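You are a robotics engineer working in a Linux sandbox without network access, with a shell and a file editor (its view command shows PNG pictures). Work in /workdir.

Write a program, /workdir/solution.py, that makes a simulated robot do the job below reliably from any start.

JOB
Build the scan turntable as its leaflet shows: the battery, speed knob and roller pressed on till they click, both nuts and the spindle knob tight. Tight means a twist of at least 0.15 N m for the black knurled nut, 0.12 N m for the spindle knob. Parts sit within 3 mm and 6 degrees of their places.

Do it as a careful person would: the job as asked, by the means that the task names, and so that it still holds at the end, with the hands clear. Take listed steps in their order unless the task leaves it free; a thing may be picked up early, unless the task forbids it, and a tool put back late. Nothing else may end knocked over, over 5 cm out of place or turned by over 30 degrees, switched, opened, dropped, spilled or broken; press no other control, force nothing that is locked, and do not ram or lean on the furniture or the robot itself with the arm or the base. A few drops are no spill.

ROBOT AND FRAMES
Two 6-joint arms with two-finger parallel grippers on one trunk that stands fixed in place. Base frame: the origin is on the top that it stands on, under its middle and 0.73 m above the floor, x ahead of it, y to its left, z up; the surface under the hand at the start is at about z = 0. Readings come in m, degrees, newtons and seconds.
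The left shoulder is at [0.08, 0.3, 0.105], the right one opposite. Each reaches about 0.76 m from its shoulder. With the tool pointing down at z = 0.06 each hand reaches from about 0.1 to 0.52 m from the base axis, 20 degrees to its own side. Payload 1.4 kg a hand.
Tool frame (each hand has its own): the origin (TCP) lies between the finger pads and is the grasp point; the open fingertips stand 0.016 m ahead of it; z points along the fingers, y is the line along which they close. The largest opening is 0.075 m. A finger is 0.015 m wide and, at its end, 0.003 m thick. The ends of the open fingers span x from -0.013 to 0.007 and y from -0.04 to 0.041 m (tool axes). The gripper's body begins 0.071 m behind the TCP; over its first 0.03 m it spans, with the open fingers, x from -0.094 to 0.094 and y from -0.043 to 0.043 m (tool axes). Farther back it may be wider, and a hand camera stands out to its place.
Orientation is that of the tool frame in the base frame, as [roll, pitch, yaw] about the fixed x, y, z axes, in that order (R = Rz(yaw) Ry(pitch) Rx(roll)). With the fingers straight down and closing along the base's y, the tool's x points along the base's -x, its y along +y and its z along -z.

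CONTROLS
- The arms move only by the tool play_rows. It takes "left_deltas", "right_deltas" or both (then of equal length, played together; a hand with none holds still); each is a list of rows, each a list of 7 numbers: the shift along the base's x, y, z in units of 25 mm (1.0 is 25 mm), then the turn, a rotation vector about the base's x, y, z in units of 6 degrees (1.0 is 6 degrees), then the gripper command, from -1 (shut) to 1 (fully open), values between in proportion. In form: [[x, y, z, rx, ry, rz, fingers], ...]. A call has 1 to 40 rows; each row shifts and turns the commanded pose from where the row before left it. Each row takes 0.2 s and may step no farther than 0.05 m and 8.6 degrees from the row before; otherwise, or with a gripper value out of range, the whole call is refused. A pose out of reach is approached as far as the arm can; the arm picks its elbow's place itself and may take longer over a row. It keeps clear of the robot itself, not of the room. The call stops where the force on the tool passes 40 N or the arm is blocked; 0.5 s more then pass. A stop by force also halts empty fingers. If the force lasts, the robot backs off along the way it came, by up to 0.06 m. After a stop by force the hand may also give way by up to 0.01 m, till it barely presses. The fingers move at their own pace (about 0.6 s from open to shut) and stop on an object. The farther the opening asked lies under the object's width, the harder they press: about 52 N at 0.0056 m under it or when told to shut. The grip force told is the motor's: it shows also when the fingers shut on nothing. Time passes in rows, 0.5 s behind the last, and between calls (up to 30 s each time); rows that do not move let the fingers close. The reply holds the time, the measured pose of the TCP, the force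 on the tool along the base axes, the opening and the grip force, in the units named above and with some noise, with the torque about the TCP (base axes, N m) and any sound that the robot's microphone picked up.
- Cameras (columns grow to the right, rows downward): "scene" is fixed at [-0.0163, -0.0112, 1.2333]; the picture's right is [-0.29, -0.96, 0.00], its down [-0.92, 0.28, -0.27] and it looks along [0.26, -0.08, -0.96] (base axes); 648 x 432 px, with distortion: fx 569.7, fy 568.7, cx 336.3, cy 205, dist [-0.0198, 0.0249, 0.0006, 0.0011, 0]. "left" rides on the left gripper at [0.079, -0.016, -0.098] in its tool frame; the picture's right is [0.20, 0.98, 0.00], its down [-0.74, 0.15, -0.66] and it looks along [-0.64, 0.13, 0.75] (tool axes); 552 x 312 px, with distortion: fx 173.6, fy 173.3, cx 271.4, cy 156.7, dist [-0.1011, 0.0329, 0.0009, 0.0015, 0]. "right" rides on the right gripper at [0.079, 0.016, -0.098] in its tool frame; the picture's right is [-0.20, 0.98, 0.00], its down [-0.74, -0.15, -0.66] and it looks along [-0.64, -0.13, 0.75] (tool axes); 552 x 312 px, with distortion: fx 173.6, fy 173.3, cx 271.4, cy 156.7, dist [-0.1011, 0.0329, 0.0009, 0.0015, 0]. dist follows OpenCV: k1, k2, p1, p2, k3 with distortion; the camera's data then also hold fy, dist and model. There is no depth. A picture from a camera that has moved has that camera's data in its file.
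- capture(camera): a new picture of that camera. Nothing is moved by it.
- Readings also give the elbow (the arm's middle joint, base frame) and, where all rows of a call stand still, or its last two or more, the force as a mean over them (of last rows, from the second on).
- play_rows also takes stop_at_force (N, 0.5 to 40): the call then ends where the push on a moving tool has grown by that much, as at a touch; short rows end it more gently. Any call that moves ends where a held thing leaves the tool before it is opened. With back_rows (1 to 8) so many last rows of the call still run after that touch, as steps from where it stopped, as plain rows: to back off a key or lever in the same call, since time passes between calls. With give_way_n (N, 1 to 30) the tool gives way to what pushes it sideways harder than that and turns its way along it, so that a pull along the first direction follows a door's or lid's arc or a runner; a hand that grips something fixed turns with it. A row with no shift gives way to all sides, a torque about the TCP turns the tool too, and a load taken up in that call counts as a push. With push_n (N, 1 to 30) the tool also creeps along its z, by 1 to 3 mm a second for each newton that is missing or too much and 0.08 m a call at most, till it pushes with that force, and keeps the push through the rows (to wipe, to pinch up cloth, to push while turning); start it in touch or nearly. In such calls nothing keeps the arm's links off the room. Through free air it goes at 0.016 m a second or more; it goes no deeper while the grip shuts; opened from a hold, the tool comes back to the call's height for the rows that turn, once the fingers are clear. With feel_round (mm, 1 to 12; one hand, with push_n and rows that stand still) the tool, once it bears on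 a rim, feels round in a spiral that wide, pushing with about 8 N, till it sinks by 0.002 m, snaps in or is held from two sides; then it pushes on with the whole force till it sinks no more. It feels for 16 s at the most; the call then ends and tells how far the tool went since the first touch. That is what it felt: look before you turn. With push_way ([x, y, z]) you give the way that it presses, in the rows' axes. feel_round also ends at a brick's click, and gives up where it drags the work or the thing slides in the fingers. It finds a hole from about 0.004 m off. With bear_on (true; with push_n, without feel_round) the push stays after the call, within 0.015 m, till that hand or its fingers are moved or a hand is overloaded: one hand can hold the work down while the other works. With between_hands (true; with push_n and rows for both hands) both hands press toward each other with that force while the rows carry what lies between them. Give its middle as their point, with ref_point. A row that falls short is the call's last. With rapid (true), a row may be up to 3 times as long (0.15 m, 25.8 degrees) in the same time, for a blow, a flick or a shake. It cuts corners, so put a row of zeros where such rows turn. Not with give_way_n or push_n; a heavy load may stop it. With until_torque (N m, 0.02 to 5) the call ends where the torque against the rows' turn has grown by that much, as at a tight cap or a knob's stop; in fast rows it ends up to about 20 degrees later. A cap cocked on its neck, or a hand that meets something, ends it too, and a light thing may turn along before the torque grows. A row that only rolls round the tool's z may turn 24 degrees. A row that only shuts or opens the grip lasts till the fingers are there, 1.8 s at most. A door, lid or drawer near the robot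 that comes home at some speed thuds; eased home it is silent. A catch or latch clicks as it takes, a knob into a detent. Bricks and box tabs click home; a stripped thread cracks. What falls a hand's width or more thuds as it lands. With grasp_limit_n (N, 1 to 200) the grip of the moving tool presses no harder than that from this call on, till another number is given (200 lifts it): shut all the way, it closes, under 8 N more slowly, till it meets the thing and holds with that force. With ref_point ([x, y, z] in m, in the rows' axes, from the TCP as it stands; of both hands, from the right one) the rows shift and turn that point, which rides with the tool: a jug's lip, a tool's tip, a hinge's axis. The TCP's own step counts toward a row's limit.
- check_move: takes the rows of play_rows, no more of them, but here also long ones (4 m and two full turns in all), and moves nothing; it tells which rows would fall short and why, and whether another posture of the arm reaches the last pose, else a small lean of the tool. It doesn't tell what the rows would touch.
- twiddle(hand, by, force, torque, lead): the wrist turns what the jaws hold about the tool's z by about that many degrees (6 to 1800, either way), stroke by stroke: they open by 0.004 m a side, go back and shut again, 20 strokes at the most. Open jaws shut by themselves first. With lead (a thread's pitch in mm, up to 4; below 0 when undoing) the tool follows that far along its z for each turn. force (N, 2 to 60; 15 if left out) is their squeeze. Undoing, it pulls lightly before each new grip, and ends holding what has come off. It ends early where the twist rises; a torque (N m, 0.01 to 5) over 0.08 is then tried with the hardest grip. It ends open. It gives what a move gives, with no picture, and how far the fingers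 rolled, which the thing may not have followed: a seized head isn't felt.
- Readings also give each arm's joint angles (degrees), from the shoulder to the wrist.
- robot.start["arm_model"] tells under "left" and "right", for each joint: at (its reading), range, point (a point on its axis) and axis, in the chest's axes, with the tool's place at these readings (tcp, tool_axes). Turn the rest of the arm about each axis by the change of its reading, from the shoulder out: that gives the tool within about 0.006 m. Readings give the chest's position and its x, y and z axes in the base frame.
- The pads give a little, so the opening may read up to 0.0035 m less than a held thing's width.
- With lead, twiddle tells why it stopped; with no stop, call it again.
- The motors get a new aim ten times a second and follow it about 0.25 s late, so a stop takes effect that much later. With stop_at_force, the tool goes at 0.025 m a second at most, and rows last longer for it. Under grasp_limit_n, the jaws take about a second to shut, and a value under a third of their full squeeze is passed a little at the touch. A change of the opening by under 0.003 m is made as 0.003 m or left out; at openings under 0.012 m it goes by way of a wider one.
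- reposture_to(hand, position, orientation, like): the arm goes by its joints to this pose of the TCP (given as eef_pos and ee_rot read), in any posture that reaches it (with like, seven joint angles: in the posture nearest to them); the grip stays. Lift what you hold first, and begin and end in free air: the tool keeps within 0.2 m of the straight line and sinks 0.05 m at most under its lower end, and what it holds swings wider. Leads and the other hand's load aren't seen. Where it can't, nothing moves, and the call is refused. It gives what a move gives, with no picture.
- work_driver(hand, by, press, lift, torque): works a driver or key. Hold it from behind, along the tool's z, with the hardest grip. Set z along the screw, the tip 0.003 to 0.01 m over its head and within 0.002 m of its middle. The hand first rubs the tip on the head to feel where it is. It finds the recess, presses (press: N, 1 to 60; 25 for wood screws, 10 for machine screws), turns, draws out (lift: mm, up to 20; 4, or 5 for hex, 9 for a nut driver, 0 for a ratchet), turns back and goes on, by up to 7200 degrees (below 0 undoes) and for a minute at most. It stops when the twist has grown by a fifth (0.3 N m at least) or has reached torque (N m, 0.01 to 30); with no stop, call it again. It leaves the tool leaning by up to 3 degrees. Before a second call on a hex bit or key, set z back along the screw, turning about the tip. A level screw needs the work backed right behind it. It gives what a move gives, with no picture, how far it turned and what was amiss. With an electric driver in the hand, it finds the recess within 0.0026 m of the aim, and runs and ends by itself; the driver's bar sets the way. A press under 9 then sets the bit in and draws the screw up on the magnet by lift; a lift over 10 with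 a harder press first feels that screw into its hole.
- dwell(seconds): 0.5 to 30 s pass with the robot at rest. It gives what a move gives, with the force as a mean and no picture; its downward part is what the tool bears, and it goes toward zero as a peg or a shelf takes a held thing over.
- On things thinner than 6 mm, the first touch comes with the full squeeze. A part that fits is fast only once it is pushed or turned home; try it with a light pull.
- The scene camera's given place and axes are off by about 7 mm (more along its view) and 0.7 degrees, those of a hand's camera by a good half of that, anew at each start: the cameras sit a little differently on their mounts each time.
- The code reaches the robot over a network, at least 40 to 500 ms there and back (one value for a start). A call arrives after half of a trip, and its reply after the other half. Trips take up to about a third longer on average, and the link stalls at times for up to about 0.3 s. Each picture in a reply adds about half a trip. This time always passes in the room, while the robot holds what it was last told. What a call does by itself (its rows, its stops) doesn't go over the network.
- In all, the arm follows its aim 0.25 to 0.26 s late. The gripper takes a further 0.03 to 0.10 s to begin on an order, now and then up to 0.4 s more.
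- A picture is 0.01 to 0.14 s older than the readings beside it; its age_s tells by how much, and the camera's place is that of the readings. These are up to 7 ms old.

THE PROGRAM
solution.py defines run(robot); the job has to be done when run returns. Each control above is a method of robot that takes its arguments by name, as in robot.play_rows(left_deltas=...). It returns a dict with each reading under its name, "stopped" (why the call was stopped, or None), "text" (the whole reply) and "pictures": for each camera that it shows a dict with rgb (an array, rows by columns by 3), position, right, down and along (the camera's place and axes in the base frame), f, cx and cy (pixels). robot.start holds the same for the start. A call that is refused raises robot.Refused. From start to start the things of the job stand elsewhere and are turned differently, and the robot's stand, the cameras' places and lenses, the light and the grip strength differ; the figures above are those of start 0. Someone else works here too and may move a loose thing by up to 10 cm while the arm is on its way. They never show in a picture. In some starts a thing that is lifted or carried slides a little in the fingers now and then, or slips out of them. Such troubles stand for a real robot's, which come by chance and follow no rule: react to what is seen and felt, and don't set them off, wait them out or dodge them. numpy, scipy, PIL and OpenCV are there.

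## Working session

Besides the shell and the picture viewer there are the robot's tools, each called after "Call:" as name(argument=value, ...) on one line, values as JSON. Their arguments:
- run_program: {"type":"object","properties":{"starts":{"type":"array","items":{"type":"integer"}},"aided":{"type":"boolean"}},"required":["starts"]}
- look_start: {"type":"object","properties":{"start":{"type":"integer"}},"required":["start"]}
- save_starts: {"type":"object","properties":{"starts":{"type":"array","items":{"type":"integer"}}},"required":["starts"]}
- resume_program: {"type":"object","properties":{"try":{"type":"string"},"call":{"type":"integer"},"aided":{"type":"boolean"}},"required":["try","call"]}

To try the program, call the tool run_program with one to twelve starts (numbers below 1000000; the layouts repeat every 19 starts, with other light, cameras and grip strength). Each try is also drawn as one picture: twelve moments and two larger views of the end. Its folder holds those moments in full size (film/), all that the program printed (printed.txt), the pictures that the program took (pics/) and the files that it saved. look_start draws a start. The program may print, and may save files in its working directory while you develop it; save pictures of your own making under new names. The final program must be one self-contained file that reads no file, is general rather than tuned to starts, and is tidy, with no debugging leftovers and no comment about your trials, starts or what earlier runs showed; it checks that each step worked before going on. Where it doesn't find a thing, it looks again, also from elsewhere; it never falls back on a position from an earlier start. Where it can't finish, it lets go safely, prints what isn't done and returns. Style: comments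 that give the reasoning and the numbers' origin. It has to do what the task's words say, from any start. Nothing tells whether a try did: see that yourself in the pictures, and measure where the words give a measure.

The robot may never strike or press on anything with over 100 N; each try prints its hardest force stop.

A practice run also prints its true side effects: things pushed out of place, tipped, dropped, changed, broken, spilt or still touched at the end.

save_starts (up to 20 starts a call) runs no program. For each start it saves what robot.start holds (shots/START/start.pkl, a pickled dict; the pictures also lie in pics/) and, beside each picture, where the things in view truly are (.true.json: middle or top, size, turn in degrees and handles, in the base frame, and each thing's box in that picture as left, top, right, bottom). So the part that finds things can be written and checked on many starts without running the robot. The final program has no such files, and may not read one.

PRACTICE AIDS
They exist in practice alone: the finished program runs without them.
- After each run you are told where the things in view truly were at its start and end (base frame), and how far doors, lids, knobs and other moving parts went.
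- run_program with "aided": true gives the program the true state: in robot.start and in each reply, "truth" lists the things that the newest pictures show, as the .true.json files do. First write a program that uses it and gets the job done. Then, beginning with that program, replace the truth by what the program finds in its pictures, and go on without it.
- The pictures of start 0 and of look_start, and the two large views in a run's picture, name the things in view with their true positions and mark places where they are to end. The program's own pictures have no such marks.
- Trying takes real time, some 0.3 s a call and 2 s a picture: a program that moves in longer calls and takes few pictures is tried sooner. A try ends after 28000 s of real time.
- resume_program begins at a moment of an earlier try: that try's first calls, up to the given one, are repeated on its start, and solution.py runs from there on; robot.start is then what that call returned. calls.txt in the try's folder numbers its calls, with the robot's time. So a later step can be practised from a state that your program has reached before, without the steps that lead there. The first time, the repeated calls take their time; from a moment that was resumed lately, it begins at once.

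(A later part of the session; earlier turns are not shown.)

```bash
cd /workdir/dev; cat src/d_view.py src/e_kin.py
```

```text
# ---------------------------------------------------------------------------
# Pictures, and fitting a shape's edges to one.
# ---------------------------------------------------------------------------

def sample(image, pixels):
    """Interpolated values of an image at an array of (column, row)."""
    grid = pixels.reshape(-1, pixels.shape[-2], 2).astype(np.float32)
    out = cv2.remap(image, grid, None, cv2.INTER_CUBIC, borderMode=cv2.BORDER_REPLICATE)
    return out.reshape(pixels.shape[:-1] + image.shape[2:])


class View:
    """A picture with its camera.  `pose` is the best guess of where the camera truly was, and
    `blind` marks the pixels in which the robot is in the way."""

    def __init__(self, picture):
        self.rgb = np.asarray(picture['rgb'], np.float32)
        left, _, right = np.linalg.svd(np.array([picture[k] for k in ('right', 'down', 'along')], float).T)
        self.told = self.pose = pose(picture['position'], left @ right)
        self.focus = np.array([picture['f'], picture.get('fy', picture['f'])])
        self.centre = np.array([picture['cx'], picture['cy']])
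        self.dist = np.array(picture.get('dist', np.zeros(5)), float)
        self.size = np.array(self.rgb.shape[1::-1])
        self.blind = np.zeros(self.rgb.shape[:2], np.uint8)

    @property
    def eye(self):
        return self.pose[:3, 3]

    def to_pixels(self, local):
        """Pixels of points in the camera's frame (OpenCV's lens model)."""
        x, y = (local[..., i] / np.maximum(local[..., 2], MM) for i in (0, 1))
        k1, k2, p1, p2, k3 = self.dist
        r2 = np.minimum(x * x + y * y, 4)  # Beyond the picture's corners the polynomial means nothing.
        gain = 1 + r2 * (k1 + r2 * (k2 + r2 * k3))
        bent = [x * gain + 2 * p1 * x * y + p2 * (r2 + 2 * x * x), y * gain + p1 * (r2 + 2 * y * y) + 2 * p2 * x * y]
        return np.stack(bent, -1) * self.focus + self.centre

    def project(self, points):
        return self.to_pixels((points - self.eye) @ self.pose[:3, :3])

    def on_plane(self, pixels, z=0.0):
        """Where the pixels' sight lines meet a level plane (far away, if they don't)."""
        pixels = np.asarray(pixels, float)
        matrix = np.array([[self.focus[0], 0, self.centre[0]], [0, self.focus[1], self.centre[1]], [0, 0, 1]])
        flat = cv2.undistortPointsIter(pixels.reshape(-1, 1, 2), matrix, self.dist, None, None, (3, 20, 1e-6))
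        rays = np.c_[flat[:, 0], np.ones(len(flat))] @ self.pose[:3, :3].T
        points = self.eye + rays * ((z - self.eye[2]) / np.minimum(rays[:, 2:], -1e-3))
        return points.reshape(pixels.shape[:-1] + (3,))

    def shows(self, pixels, border=3):
        inside = ((pixels >= border) & (pixels < self.size - 1 - border)).all(-1)
        whole = np.clip(pixels + 0.5, 0, self.size - 1).astype(int)
        return inside & (self.blind[whole[..., 1], whole[..., 0]] == 0)

    def blank(self, points, margin):
        """Marks the convex hull of these points, widened by `margin` pixels, as blind."""
        local = (points - self.eye) @ self.pose[:3, :3]
        pixels = self.to_pixels(local[local[:, 2] > 10 * MM])
        if len(pixels) > 2:
            hull = cv2.convexHull(np.clip(pixels, -5000, 5000).round().astype(np.int32))
            cv2.fillConvexPoly(self.blind, hull, 1)
            cv2.polylines(self.blind, [hull], True, 1, 2 * margin)

    def edge_marks(self, shape, place, others=()):
        """The shape's edge points that show here: world points, their pixels, the edges' normals
        in the picture (pointing outward where the edge has a sign), and the signs."""
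        rows = Thing(shape, place).edges(self.eye)
        points, ways = rows[:, :3], rows[:, 3:6]
        pixels = self.project(points)
        seen = self.shows(pixels)
        for other in others:
            seen[seen] = ~other.hides(points[seen], self.eye)
        points, pixels, ways = points[seen], pixels[seen], ways[seen]
        along = unit(self.project(points + 0.1 * MM * ways) - pixels)
        return points, pixels, along[:, ::-1] * [-1, 1], rows[seen, 6]

    def edge_profiles(self, pixels, normals, signs, reach):
        """Strength of the colour step across each mark, at offsets of up to `reach` pixels, and
        the local brightness, against which a step is weighed."""
        offsets = np.arange(-reach - 1, reach + 1.1, 0.5)
        line = pixels[:, None] + offsets[:, None] * normals[:, None]
        along = (normals[:, ::-1] * [-1, 1])[:, None]
        colours = sum(sample(self.rgb, line + k * along) for k in (-1, 0, 1)) / 3
        step = (colours[:, 4:] - colours[:, :-4]) / 2
        strength = np.where(signs[:, None] == 0, np.sqrt((step * step).mean(2)),
                            np.maximum(signs[:, None] * step.mean(2), 0))
        return offsets[2:-2], strength, colours[:, 2:-2].mean(2) + 40

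    def nearest_edges(self, pixels, normals, signs, reach):
        """For each mark the offset of the likeliest edge, and a weight from 0 to 1 for its clarity."""
        offsets, strength, level = self.edge_profiles(pixels, normals, signs, reach)
        before, here, after = strength[:, :-2], strength[:, 1:-1], strength[:, 2:]
        contrast = np.where((here >= before) & (here > after), here / level[:, 1:-1], 0)
        best = np.argmax(np.sqrt(contrast) * np.exp(-(offsets[1:-1] / reach) ** 2), 1)
        before, here, after, contrast = (a[np.arange(len(best)), best] for a in (before, here, after, contrast))
        vertex = 0.5 * (before - after) / np.minimum(before - 2 * here + after, -1e-6)
        # The grain of the pictures alone gives contrasts of about 0.015.
        return offsets[best + 1] + 0.5 * np.clip(vertex, -1, 1), np.clip((contrast - 0.015) / 0.05, 0, 1)

    def pixel_rates(self, points, normals):
        """Pixels that each mark moves along its normal for a metre of shift in x, y and z."""
        moved = self.project(points + 0.01 * MM * np.eye(3)[:, None]) - self.project(points)
        return (moved * normals).sum(2).T / (0.01 * MM)


class Fit:
    """Pose of a shape as one view shows it.  `doubt` is the covariance of the guess (of a step
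    about the shape's origin).  Gives `pose`, `info` (inverse covariance from the picture alone),
    `count` (edge points in view) and `match` (the share of them that lie on an edge)."""

    def __init__(self, view, shape, guess, doubt, others=(), reaches=(4, 3, 2, 2), start=None):
        self.pose, self.doubt = guess if start is None else start, doubt
        self.info, self.count, self.match = np.zeros((6, 6)), 0, 0.0
        prior = np.linalg.inv(doubt)
        for reach in reaches:
            points, pixels, normals, signs = view.edge_marks(shape, self.pose, others)
            self.count = len(points)
            if self.count < 10:
                self.match = 0.0
                return
            offsets, clarity = view.nearest_edges(pixels, normals, signs, reach)
            rates = view.pixel_rates(points, normals)
            rates = np.c_[rates, np.cross(points - self.pose[:3, 3], rates)]
            # Neighbouring marks share their errors: all together count like 60 of 0.35 pixels each.
            worth = clarity * np.where(signs == 0, 0.6, 1) / (0.35 ** 2 * max(2, self.count / 60))
            away, step = gap(self.pose, guess), np.zeros(6)
            for scale in reach * np.array([1, 0.5, 0.33, 0.25, 0.25]):
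                weights = worth / (1 + ((offsets - rates @ step) / scale) ** 2)
                self.info = rates.T @ (weights[:, None] * rates)
                step = np.linalg.solve(self.info + prior, rates.T @ (weights * offsets) - prior @ away)
            self.pose = nudged(self.pose, step)
            self.match = np.mean(np.minimum(2 * clarity, 1) * (np.abs(offsets - rates @ step) < 0.9))
        self.doubt = np.linalg.inv(self.info + prior)


def edge_scores(view, shape, guess, places, others=(), blur=1.0):
    """How well the shape's edges lie on the picture's, for each of a stack of poses near a guess."""
    points, _, normals, signs = view.edge_marks(shape, guess, others)
    if len(points) < 10:
        return np.zeros(len(places))
    soft = np.log(cv2.GaussianBlur(view.rgb, (0, 0), blur) + 40)
    slopes = [cv2.Sobel(soft, -1, 1 - k, k) * (view.blind == 0)[..., None].astype(np.float32) / 8 for k in (0, 1)]
    keep = slice(None, None, 1 + len(points) // 400)
    points, normals, signs = carry(inverse(guess), points[keep]), normals[keep].astype(np.float32), signs[keep]
    scores = []
    for batch in np.array_split(places, 1 + len(places) // 500):
        pixels = view.project(carry(batch, points)).astype(np.float32)
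        step = sum(cv2.remap(slopes[k], pixels, None, cv2.INTER_LINEAR) * normals[:, k, None] for k in (0, 1))
        value = np.where(signs == 0, 0.6 * np.sqrt((step * step).mean(2)), signs * step.mean(2))
        scores.append(np.clip(value * (1 + blur) / 0.12, -0.5, 1).mean(1))
    return np.concatenate(scores)


def search_fit(view, shape, guess, doubt, others=()):
    """A Fit from a guess that may be many pixels off: poses are drawn at random from the doubt,
    and then again more narrowly around the best of them."""
    draw = lambda count: RANDOM.multivariate_normal(np.zeros(6), doubt, count)
    rough = view.project(nudged(guess, draw(50))[:, :3, 3]).std(0).max()
    steps, width = 1.2 * draw(int(np.clip(12 * rough ** 2, 300, 5000))), min(0.5, 3 / rough)
    for blur, kept in (1.8, 24), (1.4, 12), (1.0, 3):
        steps = steps[np.argsort(-edge_scores(view, shape, guess, nudged(guess, steps), others, blur))[:kept]]
        if kept > 3:
            steps, width = np.vstack([steps, steps.repeat(40, 0) + width * draw(40 * kept)]), width * 0.6
    return max((Fit(view, shape, guess, doubt, others, start=nudged(guess, step)) for step in steps),
               key=lambda fit: fit.match)


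# ---------------------------------------------------------------------------
# An arm's geometry.
# ---------------------------------------------------------------------------

JOINTS = [0, 1, 3, 4, 5, 6]  # The readings' third joint is a fixed dummy.
TOOL_DOWN = np.diag([-1.0, 1.0, -1.0])


class Linkage:
    """Joint angles to tool pose and back.  The arm swings about an upright axis, pitches about
    three parallel ones, and ends in two wrist axes that cross, so there is a closed form."""

    def __init__(self, model, chest):
        self.stand, self.zero = np.eye(4), np.radians(model['at'])[JOINTS]
        self.low, self.high = np.radians(model['range'])[JOINTS].T
        self.points = np.array(model['point'])[JOINTS] + chest
        self.axes = unit(np.array(model['axis'])[JOINTS])
        left, _, right = np.linalg.svd(np.array(model['tool_axes']).T)
        self.tool = pose(np.add(model['tcp'], chest), left @ right)
        # Restate it all for the posture in which the arm points ahead and the tool straight down.
        square = self.zero * [0, 1, 1, 1, 0, 0] + [0, 0, 0, 0, np.pi / 2, 0]
        pointing = self.forward(square)[:3, 2]
        square[3] += np.arctan2(pointing[0], -pointing[2])
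        self.tool, self.points, axes = self.frames(square)
        self.zero, self.axes = square, np.round(axes)
        self.points[:, 1] = self.points[0, 1]
        self.points[4] = self.points[5] = [*self.points[5, :2], self.points[4, 2]]

    def amended(self, offsets, stand, longer):
        """The same arm with offsets in its joints, standing elsewhere, and with its tool shifted."""
        out = copy.copy(self)
        out.zero, out.stand, out.tool = self.zero - offsets, stand, self.tool @ pose(longer)
        return out

    def frames(self, q):
        """The tool's pose, and a point on and the direction of each joint's axis."""
        spins = turn((q - self.zero)[..., None] * self.axes)
        t, points, axes = self.stand, [], []
        for i, (point, axis) in enumerate(zip(self.points, self.axes)):
            t = t @ pose(point - spins[..., i, :, :] @ point, spins[..., i, :, :])
            points.append(carry(t, point[None])[..., 0, :])
            axes.append(t[..., :3, :3] @ axis)
        return t @ self.tool, np.stack(points, -2), np.stack(axes, -2)

    def forward(self, q):
        return self.frames(q)[0]

    def jacobian(self, q, point=None):
        """Step of the tool (about the TCP or a given point) for each joint's turn."""
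        tool, points, axes = self.frames(q)
        point = tool[..., None, :3, 3] if point is None else point
        return np.swapaxes(np.concatenate([np.cross(axes, point - points), axes], -1), -1, -2)

    def inverse(self, tool):
        """Joint angles with the elbow up; not a number where the arm is too short."""
        motion = inverse(self.stand) @ tool @ inverse(self.tool)
        wrist = carry(motion, self.points[4:5])[..., 0, :] - self.points[0] * [1, 1, 0]
        swing = np.arctan2(wrist[..., 1], wrist[..., 0])
        rest = about(2, -swing) @ motion[..., :3, :3]  # = Ry(pitch) Rx(tip) Rz(roll)
        pitch = np.arctan2(rest[..., 0, 2], rest[..., 2, 2])
        tip = -np.arcsin(np.clip(rest[..., 1, 2], -1, 1))
        roll = np.arctan2(rest[..., 1, 0], rest[..., 1, 1])
        # In the arm's plane a point is x - iz, so that a pitch multiplies it by exp(i pitch).
        shoulder, elbow, fist, cross = (p[0] - 1j * p[2] for p in self.points[1:5])
        upper, fore = elbow - shoulder, fist - elbow
        goal = (self.points[0, 0] + length(wrist[..., :2]) - 1j * wrist[..., 2]
                - (cross - fist) * np.exp(1j * pitch) - shoulder)
        cosine = (np.abs(goal) ** 2 - abs(upper) ** 2 - abs(fore) ** 2) / (2 * abs(upper) * abs(fore))
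        bend = np.arccos(np.where(np.abs(cosine) < 1, cosine, np.nan)) - np.angle(fore / upper)
        with np.errstate(invalid='ignore'):
            lift = np.angle(goal / (upper + fore * np.exp(1j * bend)))
        turns = np.stack([swing, lift, bend, pitch - lift - bend, tip, roll], -1)
        return self.zero + turns * self.axes.sum(1)

    def room(self, q):
        """Angle to the nearest end of a joint's range."""
        return np.nan_to_num(np.minimum(q - self.low, self.high - q).min(-1), nan=-1)


# A finger's cross-sections in the tool frame, from its tip back, as measured in the hand camera's
# pictures (mm): z; far and near x; inner and outer y, counted from the gripping face.
FINGER = np.array([[14, -3.5, 6.8, 0, 2.7], [9, -8.6, 7.6, 0.1, 3.2], [-3, -19.3, 7.6, 0.3, 5.2],
                   [-16, -29.1, 8.4, 0.6, 7.2], [-37, -46.8, 9, 1.6, 15.4], [-57, -57, 8.8, 1.8, 23.6],
                   [-87, -62, 9, 2, 26]]) * MM


def finger_corners(side, opening):
    """Corners of the sections of the finger on the -y or +y side."""
    return np.array([[[x, side * (opening / 2 + y), s[0]] for x in s[1:3] for y in s[3:5]] for s in FINGER])


class FingerOutline:
    """The dark fingers' outline as their own camera sees it; it can be fitted like a shape."""

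    def __init__(self, opening):
        self.rows = []
        for side in -1, 1:
            corners = finger_corners(side, opening)
            line = np.vstack([corners[5::-1, 3], corners[:1, 2], corners[:5, 0]])
            self.rows += [line_edge(a, b, side, 2 * MM) for a, b in zip(line, line[1:])]

    def edges(self, eye):
        return np.vstack(self.rows)


def block(*ranges):
    """Corners of a box, from its ranges of x, y and z in mm."""
    return np.array(list(itertools.product(*ranges))) * MM


def hand_pieces(opening):
    """Convex pieces of the gripper, as points in the tool frame."""
    pieces = [block((-94, 14), (-48, 48), (-101, -66)), block((-80, -8), (-36, 36), (-200, -101))]
    for side in (-1, 1):
        corners = finger_corners(side, opening)
        pieces += [corners[i:i + 2].reshape(-1, 3) for i in range(len(corners) - 1)]
    return pieces


def finger_balls(opening):
    """Balls (x, y, z, radius in the tool frame) that fill the fingers, from the tips back."""
    balls = []
    for z in np.array([14.7, 11, 7, 2, -3, -9, -15, -22, -30, -39, -49, -60, -74]) * MM:
        far, near, inner, outer = (np.interp(-z, -FINGER[:, 0], column) for column in FINGER.T[1:])
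        radius = max(outer - inner, 2.6 * MM) / 2
        for x in np.linspace(far + radius, near - radius, 5):
            balls += [[x, side * (opening / 2 + inner + radius), z, radius] for side in (-1, 1)]
    return np.array(balls)


def body_balls(camera):
    """The same for the gripper's body, the wrist, and the camera on its stalk."""
    balls = [[x, y, -84, 19] for x in np.linspace(-76, -4, 5) for y in (-30, -10, 10, 30)]
    balls += [[-44, 0, z, 38] for z in (-125, -160)] + [[x, 0, -108, 13] for x in (25, 45)]
    return np.vstack([np.array(balls) * MM, [*(camera + np.array([4, 0, -5]) * MM), 21 * MM]])


class Terrain:
    """Heights of what stands on the table, for telling how far points are from all of it."""
    CELL = 2 * MM
    CORNER, CELLS = np.array([-0.2, -0.9]), np.array([550, 900])
    RANGES = np.array([0, 1, 2, 3, 4, 6, 8, 11, 14, 18, 23, 29, 36, 46])  # In cells.

    def __init__(self, pieces):
        """Each convex piece counts as solid from its highest point down."""
        heights = np.zeros(self.CELLS, np.float32)
        for piece in sorted(pieces, key=lambda points: points[:, 2].max()):
            cv2.fillConvexPoly(heights, cv2.convexHull(self.cells(piece)[:, ::-1].copy()), float(piece[:, 2].max()))
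        layers = [heights]
        for step in np.diff(self.RANGES):
            layers.append(cv2.dilate(layers[-1], cv2.getStructuringElement(cv2.MORPH_ELLIPSE, (2 * step + 1,) * 2)))
        self.highest = np.stack(layers, -1)  # The highest top within each range.
        self.beside = (np.r_[0, (self.RANGES[1:] + self.RANGES[:-1]) / 2] * self.CELL).astype(np.float32)

    def cells(self, points):
        return np.clip((points[..., :2] - self.CORNER) / self.CELL + 0.5, 0, self.CELLS - 1).astype(np.int32)

    def distance(self, points):
        """Distance of each point from the nearest thing or the table, up to 82 mm."""
        cells = self.cells(points)
        over = np.maximum(points[..., 2:].astype(np.float32) - self.highest[cells[..., 0], cells[..., 1]], 0)
        return np.minimum(np.sqrt((over * over + self.beside ** 2).min(-1)), self.beside[-1])

    def is_bare(self, point, radius):
        """Whether nothing stands within this radius of a point on the table."""
        return self.highest[(*self.cells(point), np.searchsorted(self.beside, min(radius, self.beside[-1])))] == 0
```

```bash
cd /workdir/dev; cat src/f_arm.py src/g_calib.py src/h_table.py
```

```text
# ---------------------------------------------------------------------------
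# Driving an arm.
# ---------------------------------------------------------------------------

WIDEST = 0.075
# Friction keeps each joint this far behind its command (measured by reversing small steps).
SLACK = np.radians([0.25, 0.6, 0.5, 0.55, 0.43, 0.38])
# Swung outward and raised, an arm is out of the other's way and of the scene camera's view.
PARKED = np.radians([-70, -10, 75, 80, 90, 0])
# The robot halts a hand that comes within about 70 mm of the middle of its own upper arm.
OWN_ARM = 0.075


class Arm:
    """Joint angles are those that the motors read.  `motors` turns them into the poses in which the
    robot reads and is commanded, `link` into true poses, as calibration has found them."""

    def __init__(self, robot, side):
        self.robot, self.side = robot, side
        self.link = self.motors = Linkage(robot.start['arm_model'][side], np.array(robot.start['chest position']))
        self.sounds = ''         # All that has been heard since this was last emptied.
        self.read(robot.start)
        self.mount = self.told_mount = inverse(self.tool) @ View(robot.start['pictures'][side]).told
        self.aim = self.joints   # The command, which the rows only ever shift.
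        self.goal = self.joints  # What the joints should read by now.
        self.lag = np.zeros(6)   # The way in which each joint last moved.
        self.bias = np.zeros(6)  # What it takes beyond the slack to bring the joints to their goal.
        self.span = WIDEST       # The opening that is asked for.

    def read(self, reply):
        value = lambda name: np.array(reply[f'{self.side}_{name}'], float)
        self.joints = np.radians(value('joint angles'))[JOINTS]
        self.sharpen(pose(value('eef_pos'), Rotation.from_euler('xyz', value('ee_rot'), degrees=True).as_matrix()))
        self.force, self.torque, self.opening = value('wrist_force'), value('ft_torque'), float(value('opening'))
        self.sounds += str(reply.get('heard') or '')

    def sharpen(self, told):
        """The joint angles are rounded more coarsely than the tool's pose."""
        finer = self.motors.inverse(told)
        if np.all(np.abs(finer - self.joints) < 2 * DEG):
            self.joints = finer

    @property
    def tool(self):
        return self.link.forward(self.joints)

    @property
    def sent(self):
        """Where the tool was last sent."""
        return self.link.forward(self.goal)

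    @property
    def held_up(self):
        """How far the tool stands above where it was sent: a measure of how hard it presses."""
        return self.tool[2, 3] - self.sent[2, 3]

    def reaches(self, joints, margin=3 * DEG):
        return self.link.room(joints) > margin

    def drive(self, aims, pace, **options):
        """Commands these motor angles in turn, in rows of `pace` times the longest that are allowed.
        Gives why the robot stopped short, or None."""
        course = [self.aim]
        for aim in aims:
            ends = self.motors.forward(np.linspace(course[-1], aim, 9))
            steps = gap(ends[1:], ends[:-1])
            count = 8 * max(length(steps[:, :3]).max() / 0.046, length(steps[:, 3:]).max() / (8.2 * DEG)) / pace
            course += list(np.linspace(course[-1], aim, max(1, int(np.ceil(count))) + 1)[1:])
        poses = self.motors.forward(np.array(course))
        steps = gap(poses[1:], poses[:-1]) / np.repeat([0.025, 6 * DEG], 3)
        rows = np.c_[steps, np.full(len(steps), 2 * self.span / WIDEST - 1)].tolist()
        for first in range(0, len(rows), 40):
            reply = self.robot.play_rows(**{f'{self.side}_deltas': rows[first:first + 40]}, **options)
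            self.read(reply)
            if reply['stopped'] or 'out of reach' in reply['text']:
                # The robot then takes its command back to where the arm stands.
                self.aim = self.goal = self.joints
                self.lag = np.zeros(6)
                return reply['stopped'] or 'out of reach'
        self.aim = course[-1]
        return None

    def attempt(self, path, pace=0.3, **options):
        """Moves through these joint angles, commanding each joint ahead by its slack.  Gives why
        the robot stopped short, or None."""
        path, aims = np.atleast_2d(path), []
        if not np.all(self.reaches(path, -3 * DEG)):
            raise Setback(f'the {self.side} arm cannot reach there')
        for goal in path:
            self.lag = np.where(np.abs(goal - self.goal) > 0.06 * DEG, np.sign(goal - self.goal), self.lag)
            self.goal = goal
            aims.append(goal + self.bias + SLACK * self.lag)
        return self.drive(aims, pace, **options)

    def follow(self, path, pace=0.3):
        stop = self.attempt(path, pace)
        if stop:
            raise Setback(stop)

    def slide(self, *tools, step=8 * MM, pace=0.3):
        """Moves the tool in straight lines through these poses, by at most `step` a row."""
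        way = [self.sent]
        for tool in tools:
            run = gap(tool, way[-1])
            count = 1 + int(max(length(run[:3]), 0.1 * length(run[3:])) / step)
            way += list(nudged(way[-1], np.linspace(0, 1, count + 1)[1:, None] * run))
        self.follow(self.link.inverse(np.array(way[1:])), pace)

    def rise(self, height):
        """Goes straight up from where the tool stands, as far as the arm reaches."""
        path = self.link.inverse(raised(self.tool, np.linspace(0, height, 2 + int(height / (8 * MM)))))
        path = path[np.logical_and.accumulate(self.reaches(path, 0))]
        if len(path):
            self.follow(path)

    def relax(self):
        """Takes the pressure off what the tool bears on."""
        self.goal, self.lag = self.joints, np.zeros(6)
        self.follow(self.goal)

    def set_fingers(self, span):
        self.span = float(np.clip(span, 0, WIDEST))
        self.follow(self.goal)

    def learn(self):
        """In free air, takes what the joints lack of their goal into the bias.  Each move scatters by
        0.2 degrees in every joint, so misses of that size count only half."""
        miss = self.goal - self.joints
        self.bias = self.bias + miss - 0.5 * np.clip(miss, -0.4 * DEG, 0.4 * DEG)

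    def settle(self, point, within):
        """Corrects the command until a point of the tool (in its frame) is where it was sent."""
        for _ in range(4):
            miss = gap(self.sent @ pose(point), self.tool @ pose(point))
            if length(miss[:2]) < within and abs(miss[2]) < within + MM and length(miss[3:]) < 1.2 * DEG:
                break
            self.learn()
            lack = self.goal - self.joints
            self.lag = np.where(np.abs(lack) > 0.12 * DEG, np.sign(lack), 0.5 * self.lag)
            self.follow(self.goal)

    def look(self):
        """A picture from the hand, with the fingers masked."""
        view = View(self.robot.capture(camera=self.side)['pictures'][self.side])
        self.sharpen(view.told @ inverse(self.told_mount))
        view.arm, view.joints, view.pose = self, self.joints, self.tool @ self.mount
        for piece in hand_pieces(self.opening):
            view.blank(carry(self.tool, piece), 3)
        return view

    def clearances(self, terrain, joints, opening, load=np.zeros((0, 3))):
        """For each of a stack of postures, the room around each of the balls that fill the hand
        (its tips first) and the arm's links, and around the points of a load."""
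        tool, points, _ = self.link.frames(joints)
        hand = np.vstack([finger_balls(opening), body_balls(self.mount[:3, 3]), np.c_[load, np.zeros(len(load))]])
        middles = carry(tool, hand[:, :3])
        own = np.minimum(from_line(middles, points[..., 1, :], points[..., 2, :]),
                         from_line(middles, points[..., 1, :], points[..., 0, :] * [1, 1, 0])) - OWN_ARM
        shares = [(1, 0.7)] + [(2, share) for share in np.linspace(0, 1, 6)] + [(3, 1)]
        links = np.stack([points[..., i, :] * (1 - s) + points[..., i + 1, :] * s for i, s in shares], -2)
        return np.concatenate([np.minimum(terrain.distance(middles), own) - hand[:, 3],
                               terrain.distance(links) - 0.04], -1)

    def lifted(self, joints, height):
        """The posture with the TCP straight above at this height; the tool leans outward if it has to."""
        tool = self.link.forward(joints)
        if tool[2, 3] >= height:
            return joints
        outward = -self.link.frames(joints)[2][1]
        tools = pose([*tool[:2, 3], height], turn(np.radians(np.arange(0, 76, 3))[:, None] * outward) @ tool[:3, :3])
        options = self.link.inverse(tools)
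        options = options[self.reaches(options, 1 * DEG)]
        return options[0] if len(options) else joints

    def route(self, terrain, goal, load=np.zeros((0, 3)), floor=0.0, margin=0.018):
        """Joint angles of a clear way to a goal: up to `floor` at least, across and down, as low as will
        do.  Near its ends a way may be as tight as they are.  Gives the way and how much room it lacks."""
        best = None
        for height in np.r_[floor, np.arange(max(floor, 0.03) + 0.02, 0.28, 0.03)]:
            sides = []
            for end in self.goal, goal:
                low = self.link.forward(end)[2, 3]
                sides.append([end] + [self.lifted(end, z) for z in np.arange(height, low + 0.005, -0.03)[::-1]])
            way = np.array(sides[0] + sides[1][::-1])
            fine = np.vstack([np.linspace(a, b, 2 + int(np.abs(b - a).max() / (1.5 * DEG))) for a, b in zip(way, way[1:])])
            clear = self.clearances(terrain, fine, self.span or self.opening, load)
            points = self.link.forward(fine)[:, :3, 3]
            needed = np.min([clear[i] - 2 * MM + 0.2 * length(points - points[i])[:, None] for i in (0, -1)], 0)
            lack = (np.minimum(needed, margin) - clear).max()
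            if best is None or lack < best[1] - MM:
                best = way[1:], lack
            if lack <= 2 * MM:
                break
        return best

    def vantages(self, terrain, target, distances, margin, slants=(20,)):
        """Clear postures in which the camera sees a point from these distances, `slants` degrees off
        the tool's z (at 39 the fingers are in the way).  Gives them and the cameras' poses."""
        grid = np.meshgrid(np.arange(0, 360, 15), np.arange(-20, 61, 10), (-20, 0, 20), slants, distances)
        yaw, tilt, bank, slant, distance = (axis.ravel() for axis in grid)
        rotation = about(2, yaw * DEG) @ about(1, -tilt * DEG) @ about(0, bank * DEG) @ TOOL_DOWN
        sight = distance[:, None] * np.c_[-np.sin(slant * DEG), 0 * slant, np.cos(slant * DEG)] + self.mount[:3, 3]
        joints = self.link.inverse(pose(target - (rotation @ sight[..., None])[..., 0], rotation))
        joints = joints[self.reaches(joints, 6 * DEG)]
        if len(joints):
            joints = joints[self.clearances(terrain, joints, WIDEST).min(1) > margin]
        return joints, self.link.forward(joints) @ self.mount if len(joints) else np.zeros((0, 4, 4))


# ---------------------------------------------------------------------------
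# Calibration.  The readings are off by fixed joint offsets of some degrees, and the cameras by
# their mounts.  Pictures of the fingers, and of the base from different postures, tell both.
# ---------------------------------------------------------------------------

# Expected sizes of an arm's errors: joint offsets (6), the TCP's shift at the start (3), the lean
# of the arm's stand (2), the tool's shift on the wrist (3), the camera's shift and turn (6).
ARM_ERRORS = np.r_[np.radians([0.7, 0.7, 0.8, 3.5, 3, 3]), np.array([4, 4, 8]) * MM, [0.5 * DEG] * 2,
                   np.array([1, 1, 3]) * MM, [4 * MM] * 3, [0.4 * DEG] * 3]
# What such a calibration leaves over (play and sag), as a step of the camera.
CAMERA_SCATTER = spread(0.5 * MM, 0.15 * DEG)
FINGER_SCATTER = spread(0.3 * MM, 0.4 * DEG)


class Calibration:
    """Unknowns: the errors of each arm, then x, y and yaw of the base, counted from a first guess.
    A sighting is of the base from some joint angles, or (with no angles) of the arm's own fingers."""

    def __init__(self, arms, base):
        self.arms, self.guess = list(arms), base
        self.scales = np.r_[np.tile(ARM_ERRORS, len(self.arms)), 0.01, 0.01, 2 * DEG]
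        self.values, self.info = np.zeros(len(self.scales)), np.eye(len(self.scales))
        self.sightings = []

    def amended(self, arm, values):
        """The arm's true linkage and camera mount."""
        errors = (values * self.scales)[..., self.arms.index(arm) * len(ARM_ERRORS):]
        offsets, shift, lean, longer, mount, _ = np.split(errors, [6, 9, 11, 14, 20], -1)
        # The offsets turn the tool by degrees, yet where it starts it is only mm off.
        stand = pose(shift - offsets @ arm.motors.jacobian(arm.motors.zero)[:3].T, turn(lean @ np.eye(2, 3)))
        return arm.motors.amended(offsets, stand, longer), nudged(arm.told_mount, mount)

    def base(self, values=None):
        x, y, yaw = np.moveaxis((self.values if values is None else values)[..., -3:] * self.scales[-3:], -1, 0)
        return standing(self.guess[0, 3] + x, self.guess[1, 3] + y, yaw_of(self.guess) + yaw)

    def expected(self, arm, joints):
        """What is sighted, in the camera's frame; how each unknown moves it there; and its scatter."""
        values = self.values + 1e-4 * np.eye(len(self.values) + 1, len(self.values), -1)
        link, mount = self.amended(arm, values)
        seen = inverse(mount) if joints is None else inverse(link.forward(joints) @ mount) @ self.base(values)
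        far = lever(seen[0, :3, 3])
        return seen[0], gap(seen[1:], seen[0]).T / 1e-4, FINGER_SCATTER if joints is None else far @ CAMERA_SCATTER @ far.T

    def gain(self, arm, joints):
        """How much a picture of the base from this posture would add to what is known."""
        _, rates, scatter = self.expected(arm, joints)
        return np.linalg.slogdet(self.info + rates.T @ np.linalg.solve(3 * scatter, rates))[1]

    def sight(self, view, shape, joints):
        """Fits a shape where this view should show it, working in the camera's frame."""
        view = copy.copy(view)
        view.pose, view.blind = np.eye(4), view.blind * (joints is not None)
        seen, rates, scatter = self.expected(view.arm, joints)
        return search_fit(view, shape, seen, rates @ np.linalg.solve(self.info, rates.T) + 4 * scatter)

    def add(self, arm, joints, fit):
        self.sightings.append((arm, joints, fit.pose, np.linalg.inv(fit.info + np.eye(6))))
        for _ in range(5):
            self.info, pull = np.eye(len(self.values)), -self.values
            for arm, joints, measured, doubt in self.sightings:
                seen, rates, scatter = self.expected(arm, joints)
                miss, weight = gap(measured, seen), np.linalg.inv(doubt + scatter)
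                weight /= 1 + min(miss @ weight @ miss / 25, 20)  # One that disagrees with the rest counts less.
                self.info, pull = self.info + rates.T @ weight @ rates, pull + rates.T @ weight @ miss
            self.values = self.values + np.linalg.solve(self.info, pull)
        for arm in self.arms:
            arm.link, arm.mount = self.amended(arm, self.values)

    def learn(self, view):
        """Takes in what a hand's picture shows of the fingers and the base; tells if it shows the base."""
        # A right fit has 0.7 to 0.95 of its marks on edges, a wrong one under 0.5.
        for shape, joints in (FingerOutline(view.arm.opening), None), (BASE, view.joints):
            fit = self.sight(view, shape, joints)
            if fit.match > 0.6:
                self.add(view.arm, joints, fit)
        return fit.match > 0.6


# ---------------------------------------------------------------------------
# What is known of the table.
# ---------------------------------------------------------------------------

def fixtures(base_y):
    """Room that the hands keep out of (mm): the wall, the robot's mast and the arms' feet, and the
    leaflets, which lean back by 30 degrees: ours behind the base and the neighbour's to its left."""
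    y = base_y / MM
    leaflets = [block((535 + 5 * i, 540 + 5 * i), span, (0, min(270, 15 + 9 * i)))
                for i in range(36) for span in ((y - 230, y + 230), (y + 450, 900))]
    return leaflets + [block((700, 900), (-900, 900), (0, 600)), block((-30, 30), (-30, 30), (0, 1200)),
                       block((-70, 70), (-70, 70), (0, 30))]


class Table:
    """The base's pose, what is fitted to it (in its frame), the loose parts, and other things."""

    def __init__(self, base):
        self.base, self.fixtures = base, fixtures(base[1, 3])
        self.fitted, self.loose, self.clutter = [Thing(BASE, np.eye(4))], [], []

    @property
    def build(self):
        return Thing(Assembly(self.fitted), self.base)

    def terrain(self, arm, extra=()):
        """All that is in this arm's way, with the other arm as a column where it is parked."""
        y = 300 if arm.side == 'right' else -300
        things = [piece for thing in [self.build] + self.loose for piece in thing.pieces]
        return Terrain(self.fixtures + self.clutter + things + [block((10, 110), (y - 50, y + 50), (0, 450)), *extra])

    def around(self, part):
        """The things that may hide some of a part."""
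        return [self.build] + [other for other in self.loose if other is not part
                               and length(other.pose[:3, 3] - part.pose[:3, 3]) < other.shape.radius + 0.1]

    def host(self, step):
        return next(thing for thing in self.fitted if thing.shape is (step.host or BASE))

    def place(self, step, turn=0.0):
        """Pose of the step's part in the base's frame, once it is fitted."""
        on_host = self.host(step).pose @ standing(*step.at, turn)
        return standing(*on_host[:2, 3], yaw_of(on_host), step.seat)

    def sight_base(self, view, step, part):
        """The base's pose as this view shows it, with `part` in front; brings the step's host up to date.
        This pose shares the calibration's errors with all else in the view, so they drop out."""
        build = self.build
        away = self.base[:3, 3] - view.eye
        fit = Fit(view, build.shape, self.base, spread(1.5 * MM, 0.4 * DEG, arm=away), [part])
        if fit.match < 0.6:  # The base may have been pushed.
            doubt = spread(1 * MM, 0.3 * DEG, arm=away) + spread([6 * MM, 6 * MM, 0], [0, 0, 3 * DEG])
            fit = max(fit, search_fit(view, build.shape, self.base, doubt, [part]), key=lambda f: f.match)
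        note('base', cam=view.pose, tool=view.arm.tool, w=view.arm.opening, pose=fit.pose, match=fit.match, count=fit.count, fitted=[(t.shape, t.pose) for t in self.fitted], part=(part.shape, part.pose))  # DEV
        if fit.match < 0.35:
            raise Setback('the base is not where it was')
        self.base = standing(*fit.pose[:2, 3], yaw_of(fit.pose))
        if step.host:
            # A host has some play in its seat, and the platter may turn.
            host = self.host(step)
            others = [part] + [Thing(t.shape, fit.pose @ t.pose) for t in self.fitted if t is not host]
            doubt = spread([0.4 * MM, 0.4 * MM, 0.2 * MM], [0.1 * DEG, 0.1 * DEG, (4 if step.host is PLATTER else 1) * DEG])
            seen = Fit(view, host.shape, fit.pose @ host.pose, doubt, others)
            if seen.match > 0.45:
                found = inverse(fit.pose) @ seen.pose
                host.pose = standing(*found[:2, 3], yaw_of(found), host.pose[2, 3])
        return fit.pose
```

```bash
cd /workdir/dev; cat src/i_plan.py src/j_hand.py
```

```text
# ---------------------------------------------------------------------------
# Choosing the arm and the grip.  A grip is a yaw and a tilt of the tool in the part's frame; the
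# tilt is about the line along which the fingers close, and lets the arm reach farther.
# ---------------------------------------------------------------------------

YAWS = np.arange(0, 360, 15)
TILTS = np.array([-10, 0, 6, 12, 18, 24, 30, 36, 45, 54])
PINCH = np.array([1, 0, 11]) * MM  # The middle of the pads' ends, 5 mm behind the fingertips.
TIP_BALLS = 40                     # So many of the hand's balls fill the fingers' ends.


def grip_pose(kind, yaw, tilt):
    rotation = about(2, yaw * DEG) @ about(1, -tilt * DEG) @ TOOL_DOWN
    return pose(kind.level * UP - rotation @ PINCH, rotation)


def headroom(kind, place):
    """The rise from a grip that brings the fingertips 12 mm above the part."""
    return carry(place, kind.hull)[:, 2].max() - carry(place, kind.level * UP[None])[0, 2] + 17 * MM


def tool_costs(arm, terrain, tools, opening, rise):
    """How awkward each pose of the tool is; infinite where it, or the pose `rise` above it, won't do."""
    low, high = arm.link.inverse(tools), arm.link.inverse(raised(tools, rise))
    room = np.minimum(arm.link.room(low), arm.link.room(high))
    # With a nearly straight elbow the arm is too soft and too vague.
    fine = (room > 3 * DEG) & (low[..., 2] > 25 * DEG) & (high[..., 2] > 20 * DEG)
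    costs = np.full(fine.shape, np.inf)
    if fine.any():
        clear = arm.clearances(terrain, low[fine], min(opening, WIDEST))
        tips, rest = clear[:, :TIP_BALLS].min(1), clear[:, TIP_BALLS:].min(1)
        lean = np.pi - lean_of(tools[fine])
        cost = (np.exp(-tips / (3 * MM)) + 3 * np.exp(-rest / (6 * MM)) + 2 * np.exp(-room[fine] / (8 * DEG))
                + ((lean - 10 * DEG) / (22 * DEG)) ** 2)
        costs[fine] = np.where((tips > -1 * MM) & (rest > 3 * MM), cost, np.inf)
    return costs


def grip_costs(arm, terrain, kind, place, rise=None, spare=16 * MM):
    """Costs of all grips (by tilt and yaw) on a part at this place."""
    tools = place @ grip_pose(kind, *np.meshgrid(YAWS, TILTS))
    return tool_costs(arm, terrain, tools, max(kind.grips.values()) + spare, rise or headroom(kind, place))


def place_costs(arm, terrain, step, place):
    costs = grip_costs(arm, terrain, step.kind, place, step.top - step.seat + 10 * MM, 8 * MM)
    if step.finish == 'screw':
        # A thread takes few strokes only if the hand has room to turn both ways.
        fine = np.isfinite(costs)
        strokes = sum(np.logical_and.accumulate([np.roll(fine, way * i, 1) for i in range(1, 6)]).sum(0) for way in (-1, 1))
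        costs = np.where(strokes >= 3, costs + 8 / np.maximum(strokes, 1), np.inf)
    return costs


def carry_costs(kind, here, there):
    """Costs of taking a part between two places, by its turn on the way, the tilt and the grip's yaw."""
    allowed = np.where(np.isin(YAWS, list(kind.grips)), 0, np.inf)
    return np.array([here + allowed + np.roll(there, -i, 1) for i in range(len(YAWS))])


def bare_spots(terrain, kind, near, base):
    """Spots between the robot and the leaflet where a part can stand well clear of all else, nearest first."""
    spots = [np.array([x, y, 0]) for x in np.arange(0.18, 0.47, 0.035) for y in np.arange(-0.42, 0.3, 0.035)]
    spots = [spot for spot in spots if spot[1] < base[1, 3] + 0.3 and terrain.is_bare(spot, kind.radius + 0.018)]
    return sorted(spots, key=lambda spot: length(spot - near))


class Move:
    """Taking a part by a grip and turning it by `turn`: to its place, or to a `spot` on the table
    from which a better grip or the other arm can take it there."""

    def __init__(self, arm, part, costs, spot=None, extra=0.0):
        turn_index, tilt_index, yaw_index = np.unravel_index(np.argmin(costs), costs.shape)
        self.arm, self.part, self.spot, self.cost = arm, part, spot, costs.min() + extra
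        self.turn, self.width = YAWS[turn_index] * DEG, part.shape.grips.get(YAWS[yaw_index])
        self.grip = grip_pose(part.shape, YAWS[yaw_index], TILTS[tilt_index])


def plan_move(table, arms, step, variety):
    """The best next move for a step.  `variety` adds random costs, so that a retry goes another way."""
    kind, place = step.kind, table.base @ table.place(step)
    parts = [part for part in table.loose if part.shape is kind]
    if not parts:
        raise Setback(f'no loose {kind.name} is in sight')
    noise = lambda: variety * RANDOM.random((len(TILTS), len(YAWS))) + variety * RANDOM.random()
    terrains = {arm: table.terrain(arm) for arm in arms}
    ends = {arm: place_costs(arm, terrains[arm], step, place) + noise() for arm in arms}
    picks = {(arm, part): grip_costs(arm, terrains[arm], kind, part.pose) + noise() for arm in arms for part in parts}
    same = np.where(YAWS % kind.period == 0, 0, np.inf)[:, None, None]
    moves = [Move(arm, part, carry_costs(kind, costs, ends[arm]) + same) for (arm, part), costs in picks.items()]
    detour = 2.5  # What setting a part down and taking it again costs by itself.
    if min(move.cost for move in moves) > 2 + detour:
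        for spot in bare_spots(terrains[arms[0]], kind, place[:3, 3] * [0.7, 0.7, 0], table.base)[:40:2]:
            there = {arm: grip_costs(arm, terrains[arm], kind, pose(spot)) for arm in arms}
            onward = np.array([min((carry_costs(kind, np.roll(there[arm], -i, 1), ends[arm]) + same).min() for arm in arms)
                               for i in range(len(YAWS))])
            moves += [Move(arm, part, carry_costs(kind, costs, there[arm]) + onward[:, None, None], spot, detour)
                      for (arm, part), costs in picks.items()]
    best = min(moves, key=lambda move: move.cost)
    if not np.isfinite(best.cost):
        raise Setback(f'no grip takes the {kind.name} to its place')
    return best


# ---------------------------------------------------------------------------
# Holding, inserting and tightening a part.
# ---------------------------------------------------------------------------

class Hold:
    """A part between the fingers; `grip` is its pose in the tool frame."""

    def __init__(self, arm, part):
        self.arm, self.kind, self.width = arm, part.shape, arm.opening
        self.grip = inverse(arm.tool) @ part.pose
        self.grip[1, 3] -= carry(self.grip, self.kind.level * UP[None])[0, 1]  # The fingers have centred it.

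    @property
    def thing(self):
        return Thing(self.kind, self.arm.tool @ self.grip)

    @property
    def load(self):
        return carry(self.grip, self.kind.hull)

    @property
    def lost(self):
        return self.arm.opening < self.width - 4 * MM

    def see(self, view, others):
        """Measures how the part sits in the fingers now.  It can slide along the pads and pivot between them."""
        tool, guess = self.arm.tool, self.thing.pose
        axes, arm = tool[:3, :3], guess[:3, 3] - carry(tool, PINCH[None])[0]
        fit = Fit(view, self.kind, guess, spread(np.array([1, 0.4, 1]) * MM, np.array([0.7, 1.5, 0.8]) * DEG, axes, arm), others)
        m0 = fit.match  # DEV
        if fit.match < 0.8:
            doubt = spread(np.array([3, 0.5, 4]) * MM, np.array([1.5, 7, 2]) * DEG, axes, arm)
            slid = search_fit(view, self.kind, guess, doubt, others)
            fit = slid if slid.match > fit.match + 0.08 else fit
        note('held', kind=self.kind, cam=view.pose, tool=tool, w=self.arm.opening, pose=fit.pose, guess=guess, match=fit.match, m0=m0)  # DEV
        if fit.match < 0.3 or self.lost:
            raise Setback(f'the {self.kind.name} is not in the fingers as it was')
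        self.grip = inverse(tool) @ fit.pose


class Insertion:
    """Brings a held part from above its place into it.

    The fits are tighter than the arm is exact, the pins have flat tops, and friction stops the arm
    from sliding under load.  So the part is set on lightly, and lifted and set on elsewhere if it
    did not go in.  `errors` are guesses of how far the part truly is from where it is reckoned; each
    miss makes some of them less likely, and the next try goes where most of the rest agree."""

    PUSH = 11 * MM  # A command this far below the part presses it with 4 to 10 N.

    def __init__(self, table, hold, step, turn):
        self.table, self.hold, self.arm, self.step, self.turn = table, hold, hold.arm, step, turn
        self.drift = np.zeros(2)  # How far the part lands from where it is sent.
        self.arm.sounds = ''
        self.arm.learn()
        sight = self.look()
        # A single camera is least sure along its line of sight; one guess in four is a wild one.
        draws = RANDOM.normal(size=(3000, 4)) * RANDOM.choice([1, 1, 1, 2.2], (3000, 1))
        self.errors = 0.45 * MM * draws[:, :3] + 1.2 * MM * draws[:, 3:] * sight
        self.odds = np.full(len(draws), 1 / len(draws))

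    def look(self):
        """Measures the part and its seat in one picture; gives the line of sight in the seat's frame."""
        view = self.arm.look()
        self.hold.see(view, [self.table.build])
        self.seat = self.table.sight_base(view, self.step, self.hold.thing) @ self.table.place(self.step, self.turn)
        tool = self.tool_for(np.zeros(2), self.step.seat)
        joints = self.arm.link.inverse(np.array([tool, self.tool_for(np.zeros(2), self.step.top + 5 * MM)]))
        if not np.all(self.arm.reaches(joints, 0)) or self.arm.clearances(
                self.table.terrain(self.arm), joints[0], self.arm.opening).min() < -1.5 * MM:
            raise Setback(f'the {self.hold.kind.name} cannot be fitted as it is held')
        return unit(self.seat[:3, :3].T @ (view.eye - self.hold.thing.pose[:3, 3]))

    def tool_for(self, spot, height, lean=np.zeros(3)):
        """The tool's pose that sets the part's foot this far off the seat's middle and above the table."""
        return self.seat @ pose([*(spot - self.drift), height - self.step.seat], turn(lean)) @ inverse(self.hold.grip)

    def where(self):
        """The foot's offset from the seat's middle, and its height above the table, as reckoned."""
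        return (inverse(self.seat) @ self.hold.thing.pose)[:3, 3] + self.step.seat * UP

    @property
    def height(self):
        return self.where()[2] + self.odds @ self.errors[:, 2]

    @property
    def clicked(self):
        return 'snap' in self.arm.sounds

    def peck(self, spot, depth, trust):
        """Lifts the part and lowers it at a spot.  A little swing to the side in between makes every
        joint come from the same side each time, so that the drift repeats and can be allowed for."""
        over = self.tool_for(spot, self.step.top + 5 * MM)
        over = raised(over, max(0.0, self.arm.sent[2, 3] - over[2, 3]))
        side = 2 * MM * self.arm.link.frames(self.arm.joints)[2][1]
        lift = raised(self.arm.sent, over[2, 3] - self.arm.sent[2, 3])
        self.arm.slide(lift, shifted(over, side), over, self.tool_for(spot, depth), step=5 * MM)
        self.drift += trust * (self.where()[:2] - spot)
        note('peck', spot=spot, at=self.where(), h=self.height, F=self.arm.force, up=self.arm.held_up, depth=depth)  # DEV

    def chances(self, spots, play):
        """For each spot and each guess, the chance that the part goes in there."""
        return 0.9 / (1 + (length(spots[..., None, :] + self.errors[:, :2]) / play) ** 4)

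    def best_spot(self):
        spots = -RANDOM.choice(self.errors[:, :2], 200, p=self.odds)
        return spots[np.argmax(self.chances(spots, self.step.play + 0.3 * MM) @ self.odds)]

    def missed(self, at):
        """Most misses end on the rim, and so tell the error in height; some wedge higher or lower."""
        on_rim = np.exp(-0.5 * ((at[2] + self.errors[:, 2] - self.step.rim) / (0.6 * MM)) ** 2) + 0.03
        self.odds *= (1 - self.chances(at[:2], self.step.play)) * on_rim
        self.odds /= self.odds.sum()

    def rock(self, spot):
        """Wobbles the part under the push, to free it where it has wedged."""
        depth = self.where()[2] - self.PUSH
        ways = [np.array([np.cos(a), np.sin(a)]) for a in np.arange(9) * np.pi / 4]
        tools = [self.tool_for(spot + 1.5 * MM * way, depth, 2 * DEG * np.array([-way[1], way[0], 0])) for way in ways]
        self.arm.slide(*tools, self.tool_for(spot, depth))

    def sink(self, goal):
        """Lowers a part that has gone in; tells whether it came down to this height."""
        spot, rocks = self.where()[:2], 0
        for _ in range(14):
            if self.arm.held_up < 0.6 * self.PUSH:
                self.arm.slide(self.tool_for(spot, self.where()[2] - 1.2 * self.PUSH), step=4 * MM)
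            elif self.height > goal + 1.5 * MM and rocks < 3 and not self.clicked:
                self.rock(spot)
                rocks += 1
            else:
                break
            note('sink', at=self.where(), h=self.height, F=self.arm.force, up=self.arm.held_up, rocks=rocks)  # DEV
        return self.height < goal + 3 * MM

    def press(self, idle):
        """Presses till the catch clicks.  The catches take some 16 N; at 28 N the fingers slide."""
        for _ in range(4):
            push = self.arm.force[2] - idle
            if self.clicked or push > 22:
                break
            further = min(25 * MM, (24 - push) * max(self.arm.held_up, 5 * MM) / max(push, 3))
            deeper = raised(self.arm.sent, -further)
            self.arm.slide(deeper, deeper, deeper, step=4 * MM)
            note('press', at=self.where(), h=self.height, F=self.arm.force, up=self.arm.held_up, snap=self.clicked)  # DEV
        return self.clicked or self.height < self.step.seat + 0.5 * MM

    def run(self):
        step = self.step
        self.peck(np.zeros(2), step.top + 4 * MM, 0.8)  # In the air, to learn the drift.
        idle = self.arm.force[2]
        if step.finish == 'screw':
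            # A thread takes a nut in by only 3 mm; to tell that, its top is felt first.
            self.peck(4 * MM * (self.seat[:3, :3].T @ self.arm.tool[:3, 1])[:2], step.rim - self.PUSH, 0.3)
            self.missed(self.where())
        entry = 1.7 * MM if step.finish == 'screw' else min(3.5 * MM, (step.rim - step.seat) / 2)
        for count in range(1, 31):
            self.peck(self.best_spot(), step.rim - self.PUSH, 0.35)
            landed = self.where()
            if self.clicked:
                return
            if self.height < step.rim - entry:
                if step.finish == 'screw':
                    return
                if step.finish == 'click' and self.sink(step.seat + 3 * MM) and self.press(idle):
                    return
                if step.finish is None and self.sink(step.seat):
                    return
            else:
                self.missed(landed)
            if count % 4 == 0:
                # The part may have shifted in the fingers, or the base on the table.
                self.arm.slide(raised(self.arm.sent, self.arm.held_up + step.top + 6 * MM - self.where()[2]))
                self.look()
                self.odds = self.odds ** 0.7 / (self.odds ** 0.7).sum()
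        raise Setback(f'the {self.hold.kind.name} does not go into its place')


def tighten(table, hold, step, turn):
    """Screws down a part that sits on its thread, by strokes about the thread's axis.  The tool
    mostly leans, so the robot's own twiddling, which turns about the tool's axis, would not do."""
    arm, kind = hold.arm, hold.kind
    pitch, tight = 1 * MM, 0.27  # N m: well over the 0.15 asked for, as the reading is good to 0.06.
    start = inverse(table.base) @ hold.thing.pose
    depth = start[2, 3]

    def tools(base, angles, height):
        """The tool's poses with the part turned by these angles from how it was set on."""
        return base @ standing(*table.place(step)[:2, 3], turn + angles, height) @ inverse(hold.grip)

    angles = np.arange(70, -71, -5) * DEG
    base = table.sight_base(arm.look(), step, hold.thing)
    fine = np.isfinite(tool_costs(arm, table.terrain(arm), tools(base, angles, step.seat), hold.width + 10 * MM, 8 * MM))
    middle = len(angles) // 2
    first = middle + 1 - np.logical_and.accumulate(fine[middle::-1]).sum()
    angles = angles[first:middle + np.logical_and.accumulate(fine[middle:]).sum()]
    if len(angles) < 6:
        raise Setback(f'there is no room to turn the {kind.name}')
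    stroke, turned, idle = angles[middle - first:], 0.0, []
    for count in itertools.count(1):
        height = max(step.seat, depth - pitch * turned / (2 * np.pi))
        arm.span = 0.0
        path = arm.link.inverse(tools(base, stroke, height - 2 * MM))
        stop = arm.attempt([arm.goal, *path], 0.8, until_torque=0.2)
        twist = lambda: arm.torque[2] - np.clip(np.median(idle or [0.1]), 0, 0.3)
        reached = wrapped(yaw_of(inverse(base) @ hold.thing.pose) - turn)
        note('stroke', stop=stop, T=arm.torque[2], F=arm.force, reached=reached, at=(inverse(base @ table.place(step)) @ hold.thing.pose)[:3, 3], w=arm.opening)  # DEV
        if hold.lost:
            raise Setback(f'the {kind.name} is not on its thread')
        if stop or twist() > 0.1:
            # Near the end the twist grows by 0.012 N m a degree.
            for angle in np.arange(reached - 4 * DEG, max(angles[-1], reached - 30 * DEG), -4 * DEG):
                if twist() < tight:
                    arm.slide(tools(base, angle, height - 1 * MM))
                    note('creep', T=arm.torque[2], angle=angle)  # DEV
            if twist() >= tight:
                return
        else:
            idle.append(arm.torque[2])
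        turned += stroke[0] - reached
        if turned > 10 * 2 * np.pi or count > 80:  # The threads have about six turns.
            raise Setback(f'the {kind.name} does not get tight')
        arm.span, stroke = hold.width + 10 * MM, angles
        back = np.r_[reached, angles[angles > reached][::-1]]
        arm.follow([arm.goal, *arm.link.inverse(tools(base, back, height))], 0.8)
        arm.learn()
        if count % 5 == 0:
            base = table.sight_base(arm.look(), step, Thing(kind, table.base @ table.place(step)))
```

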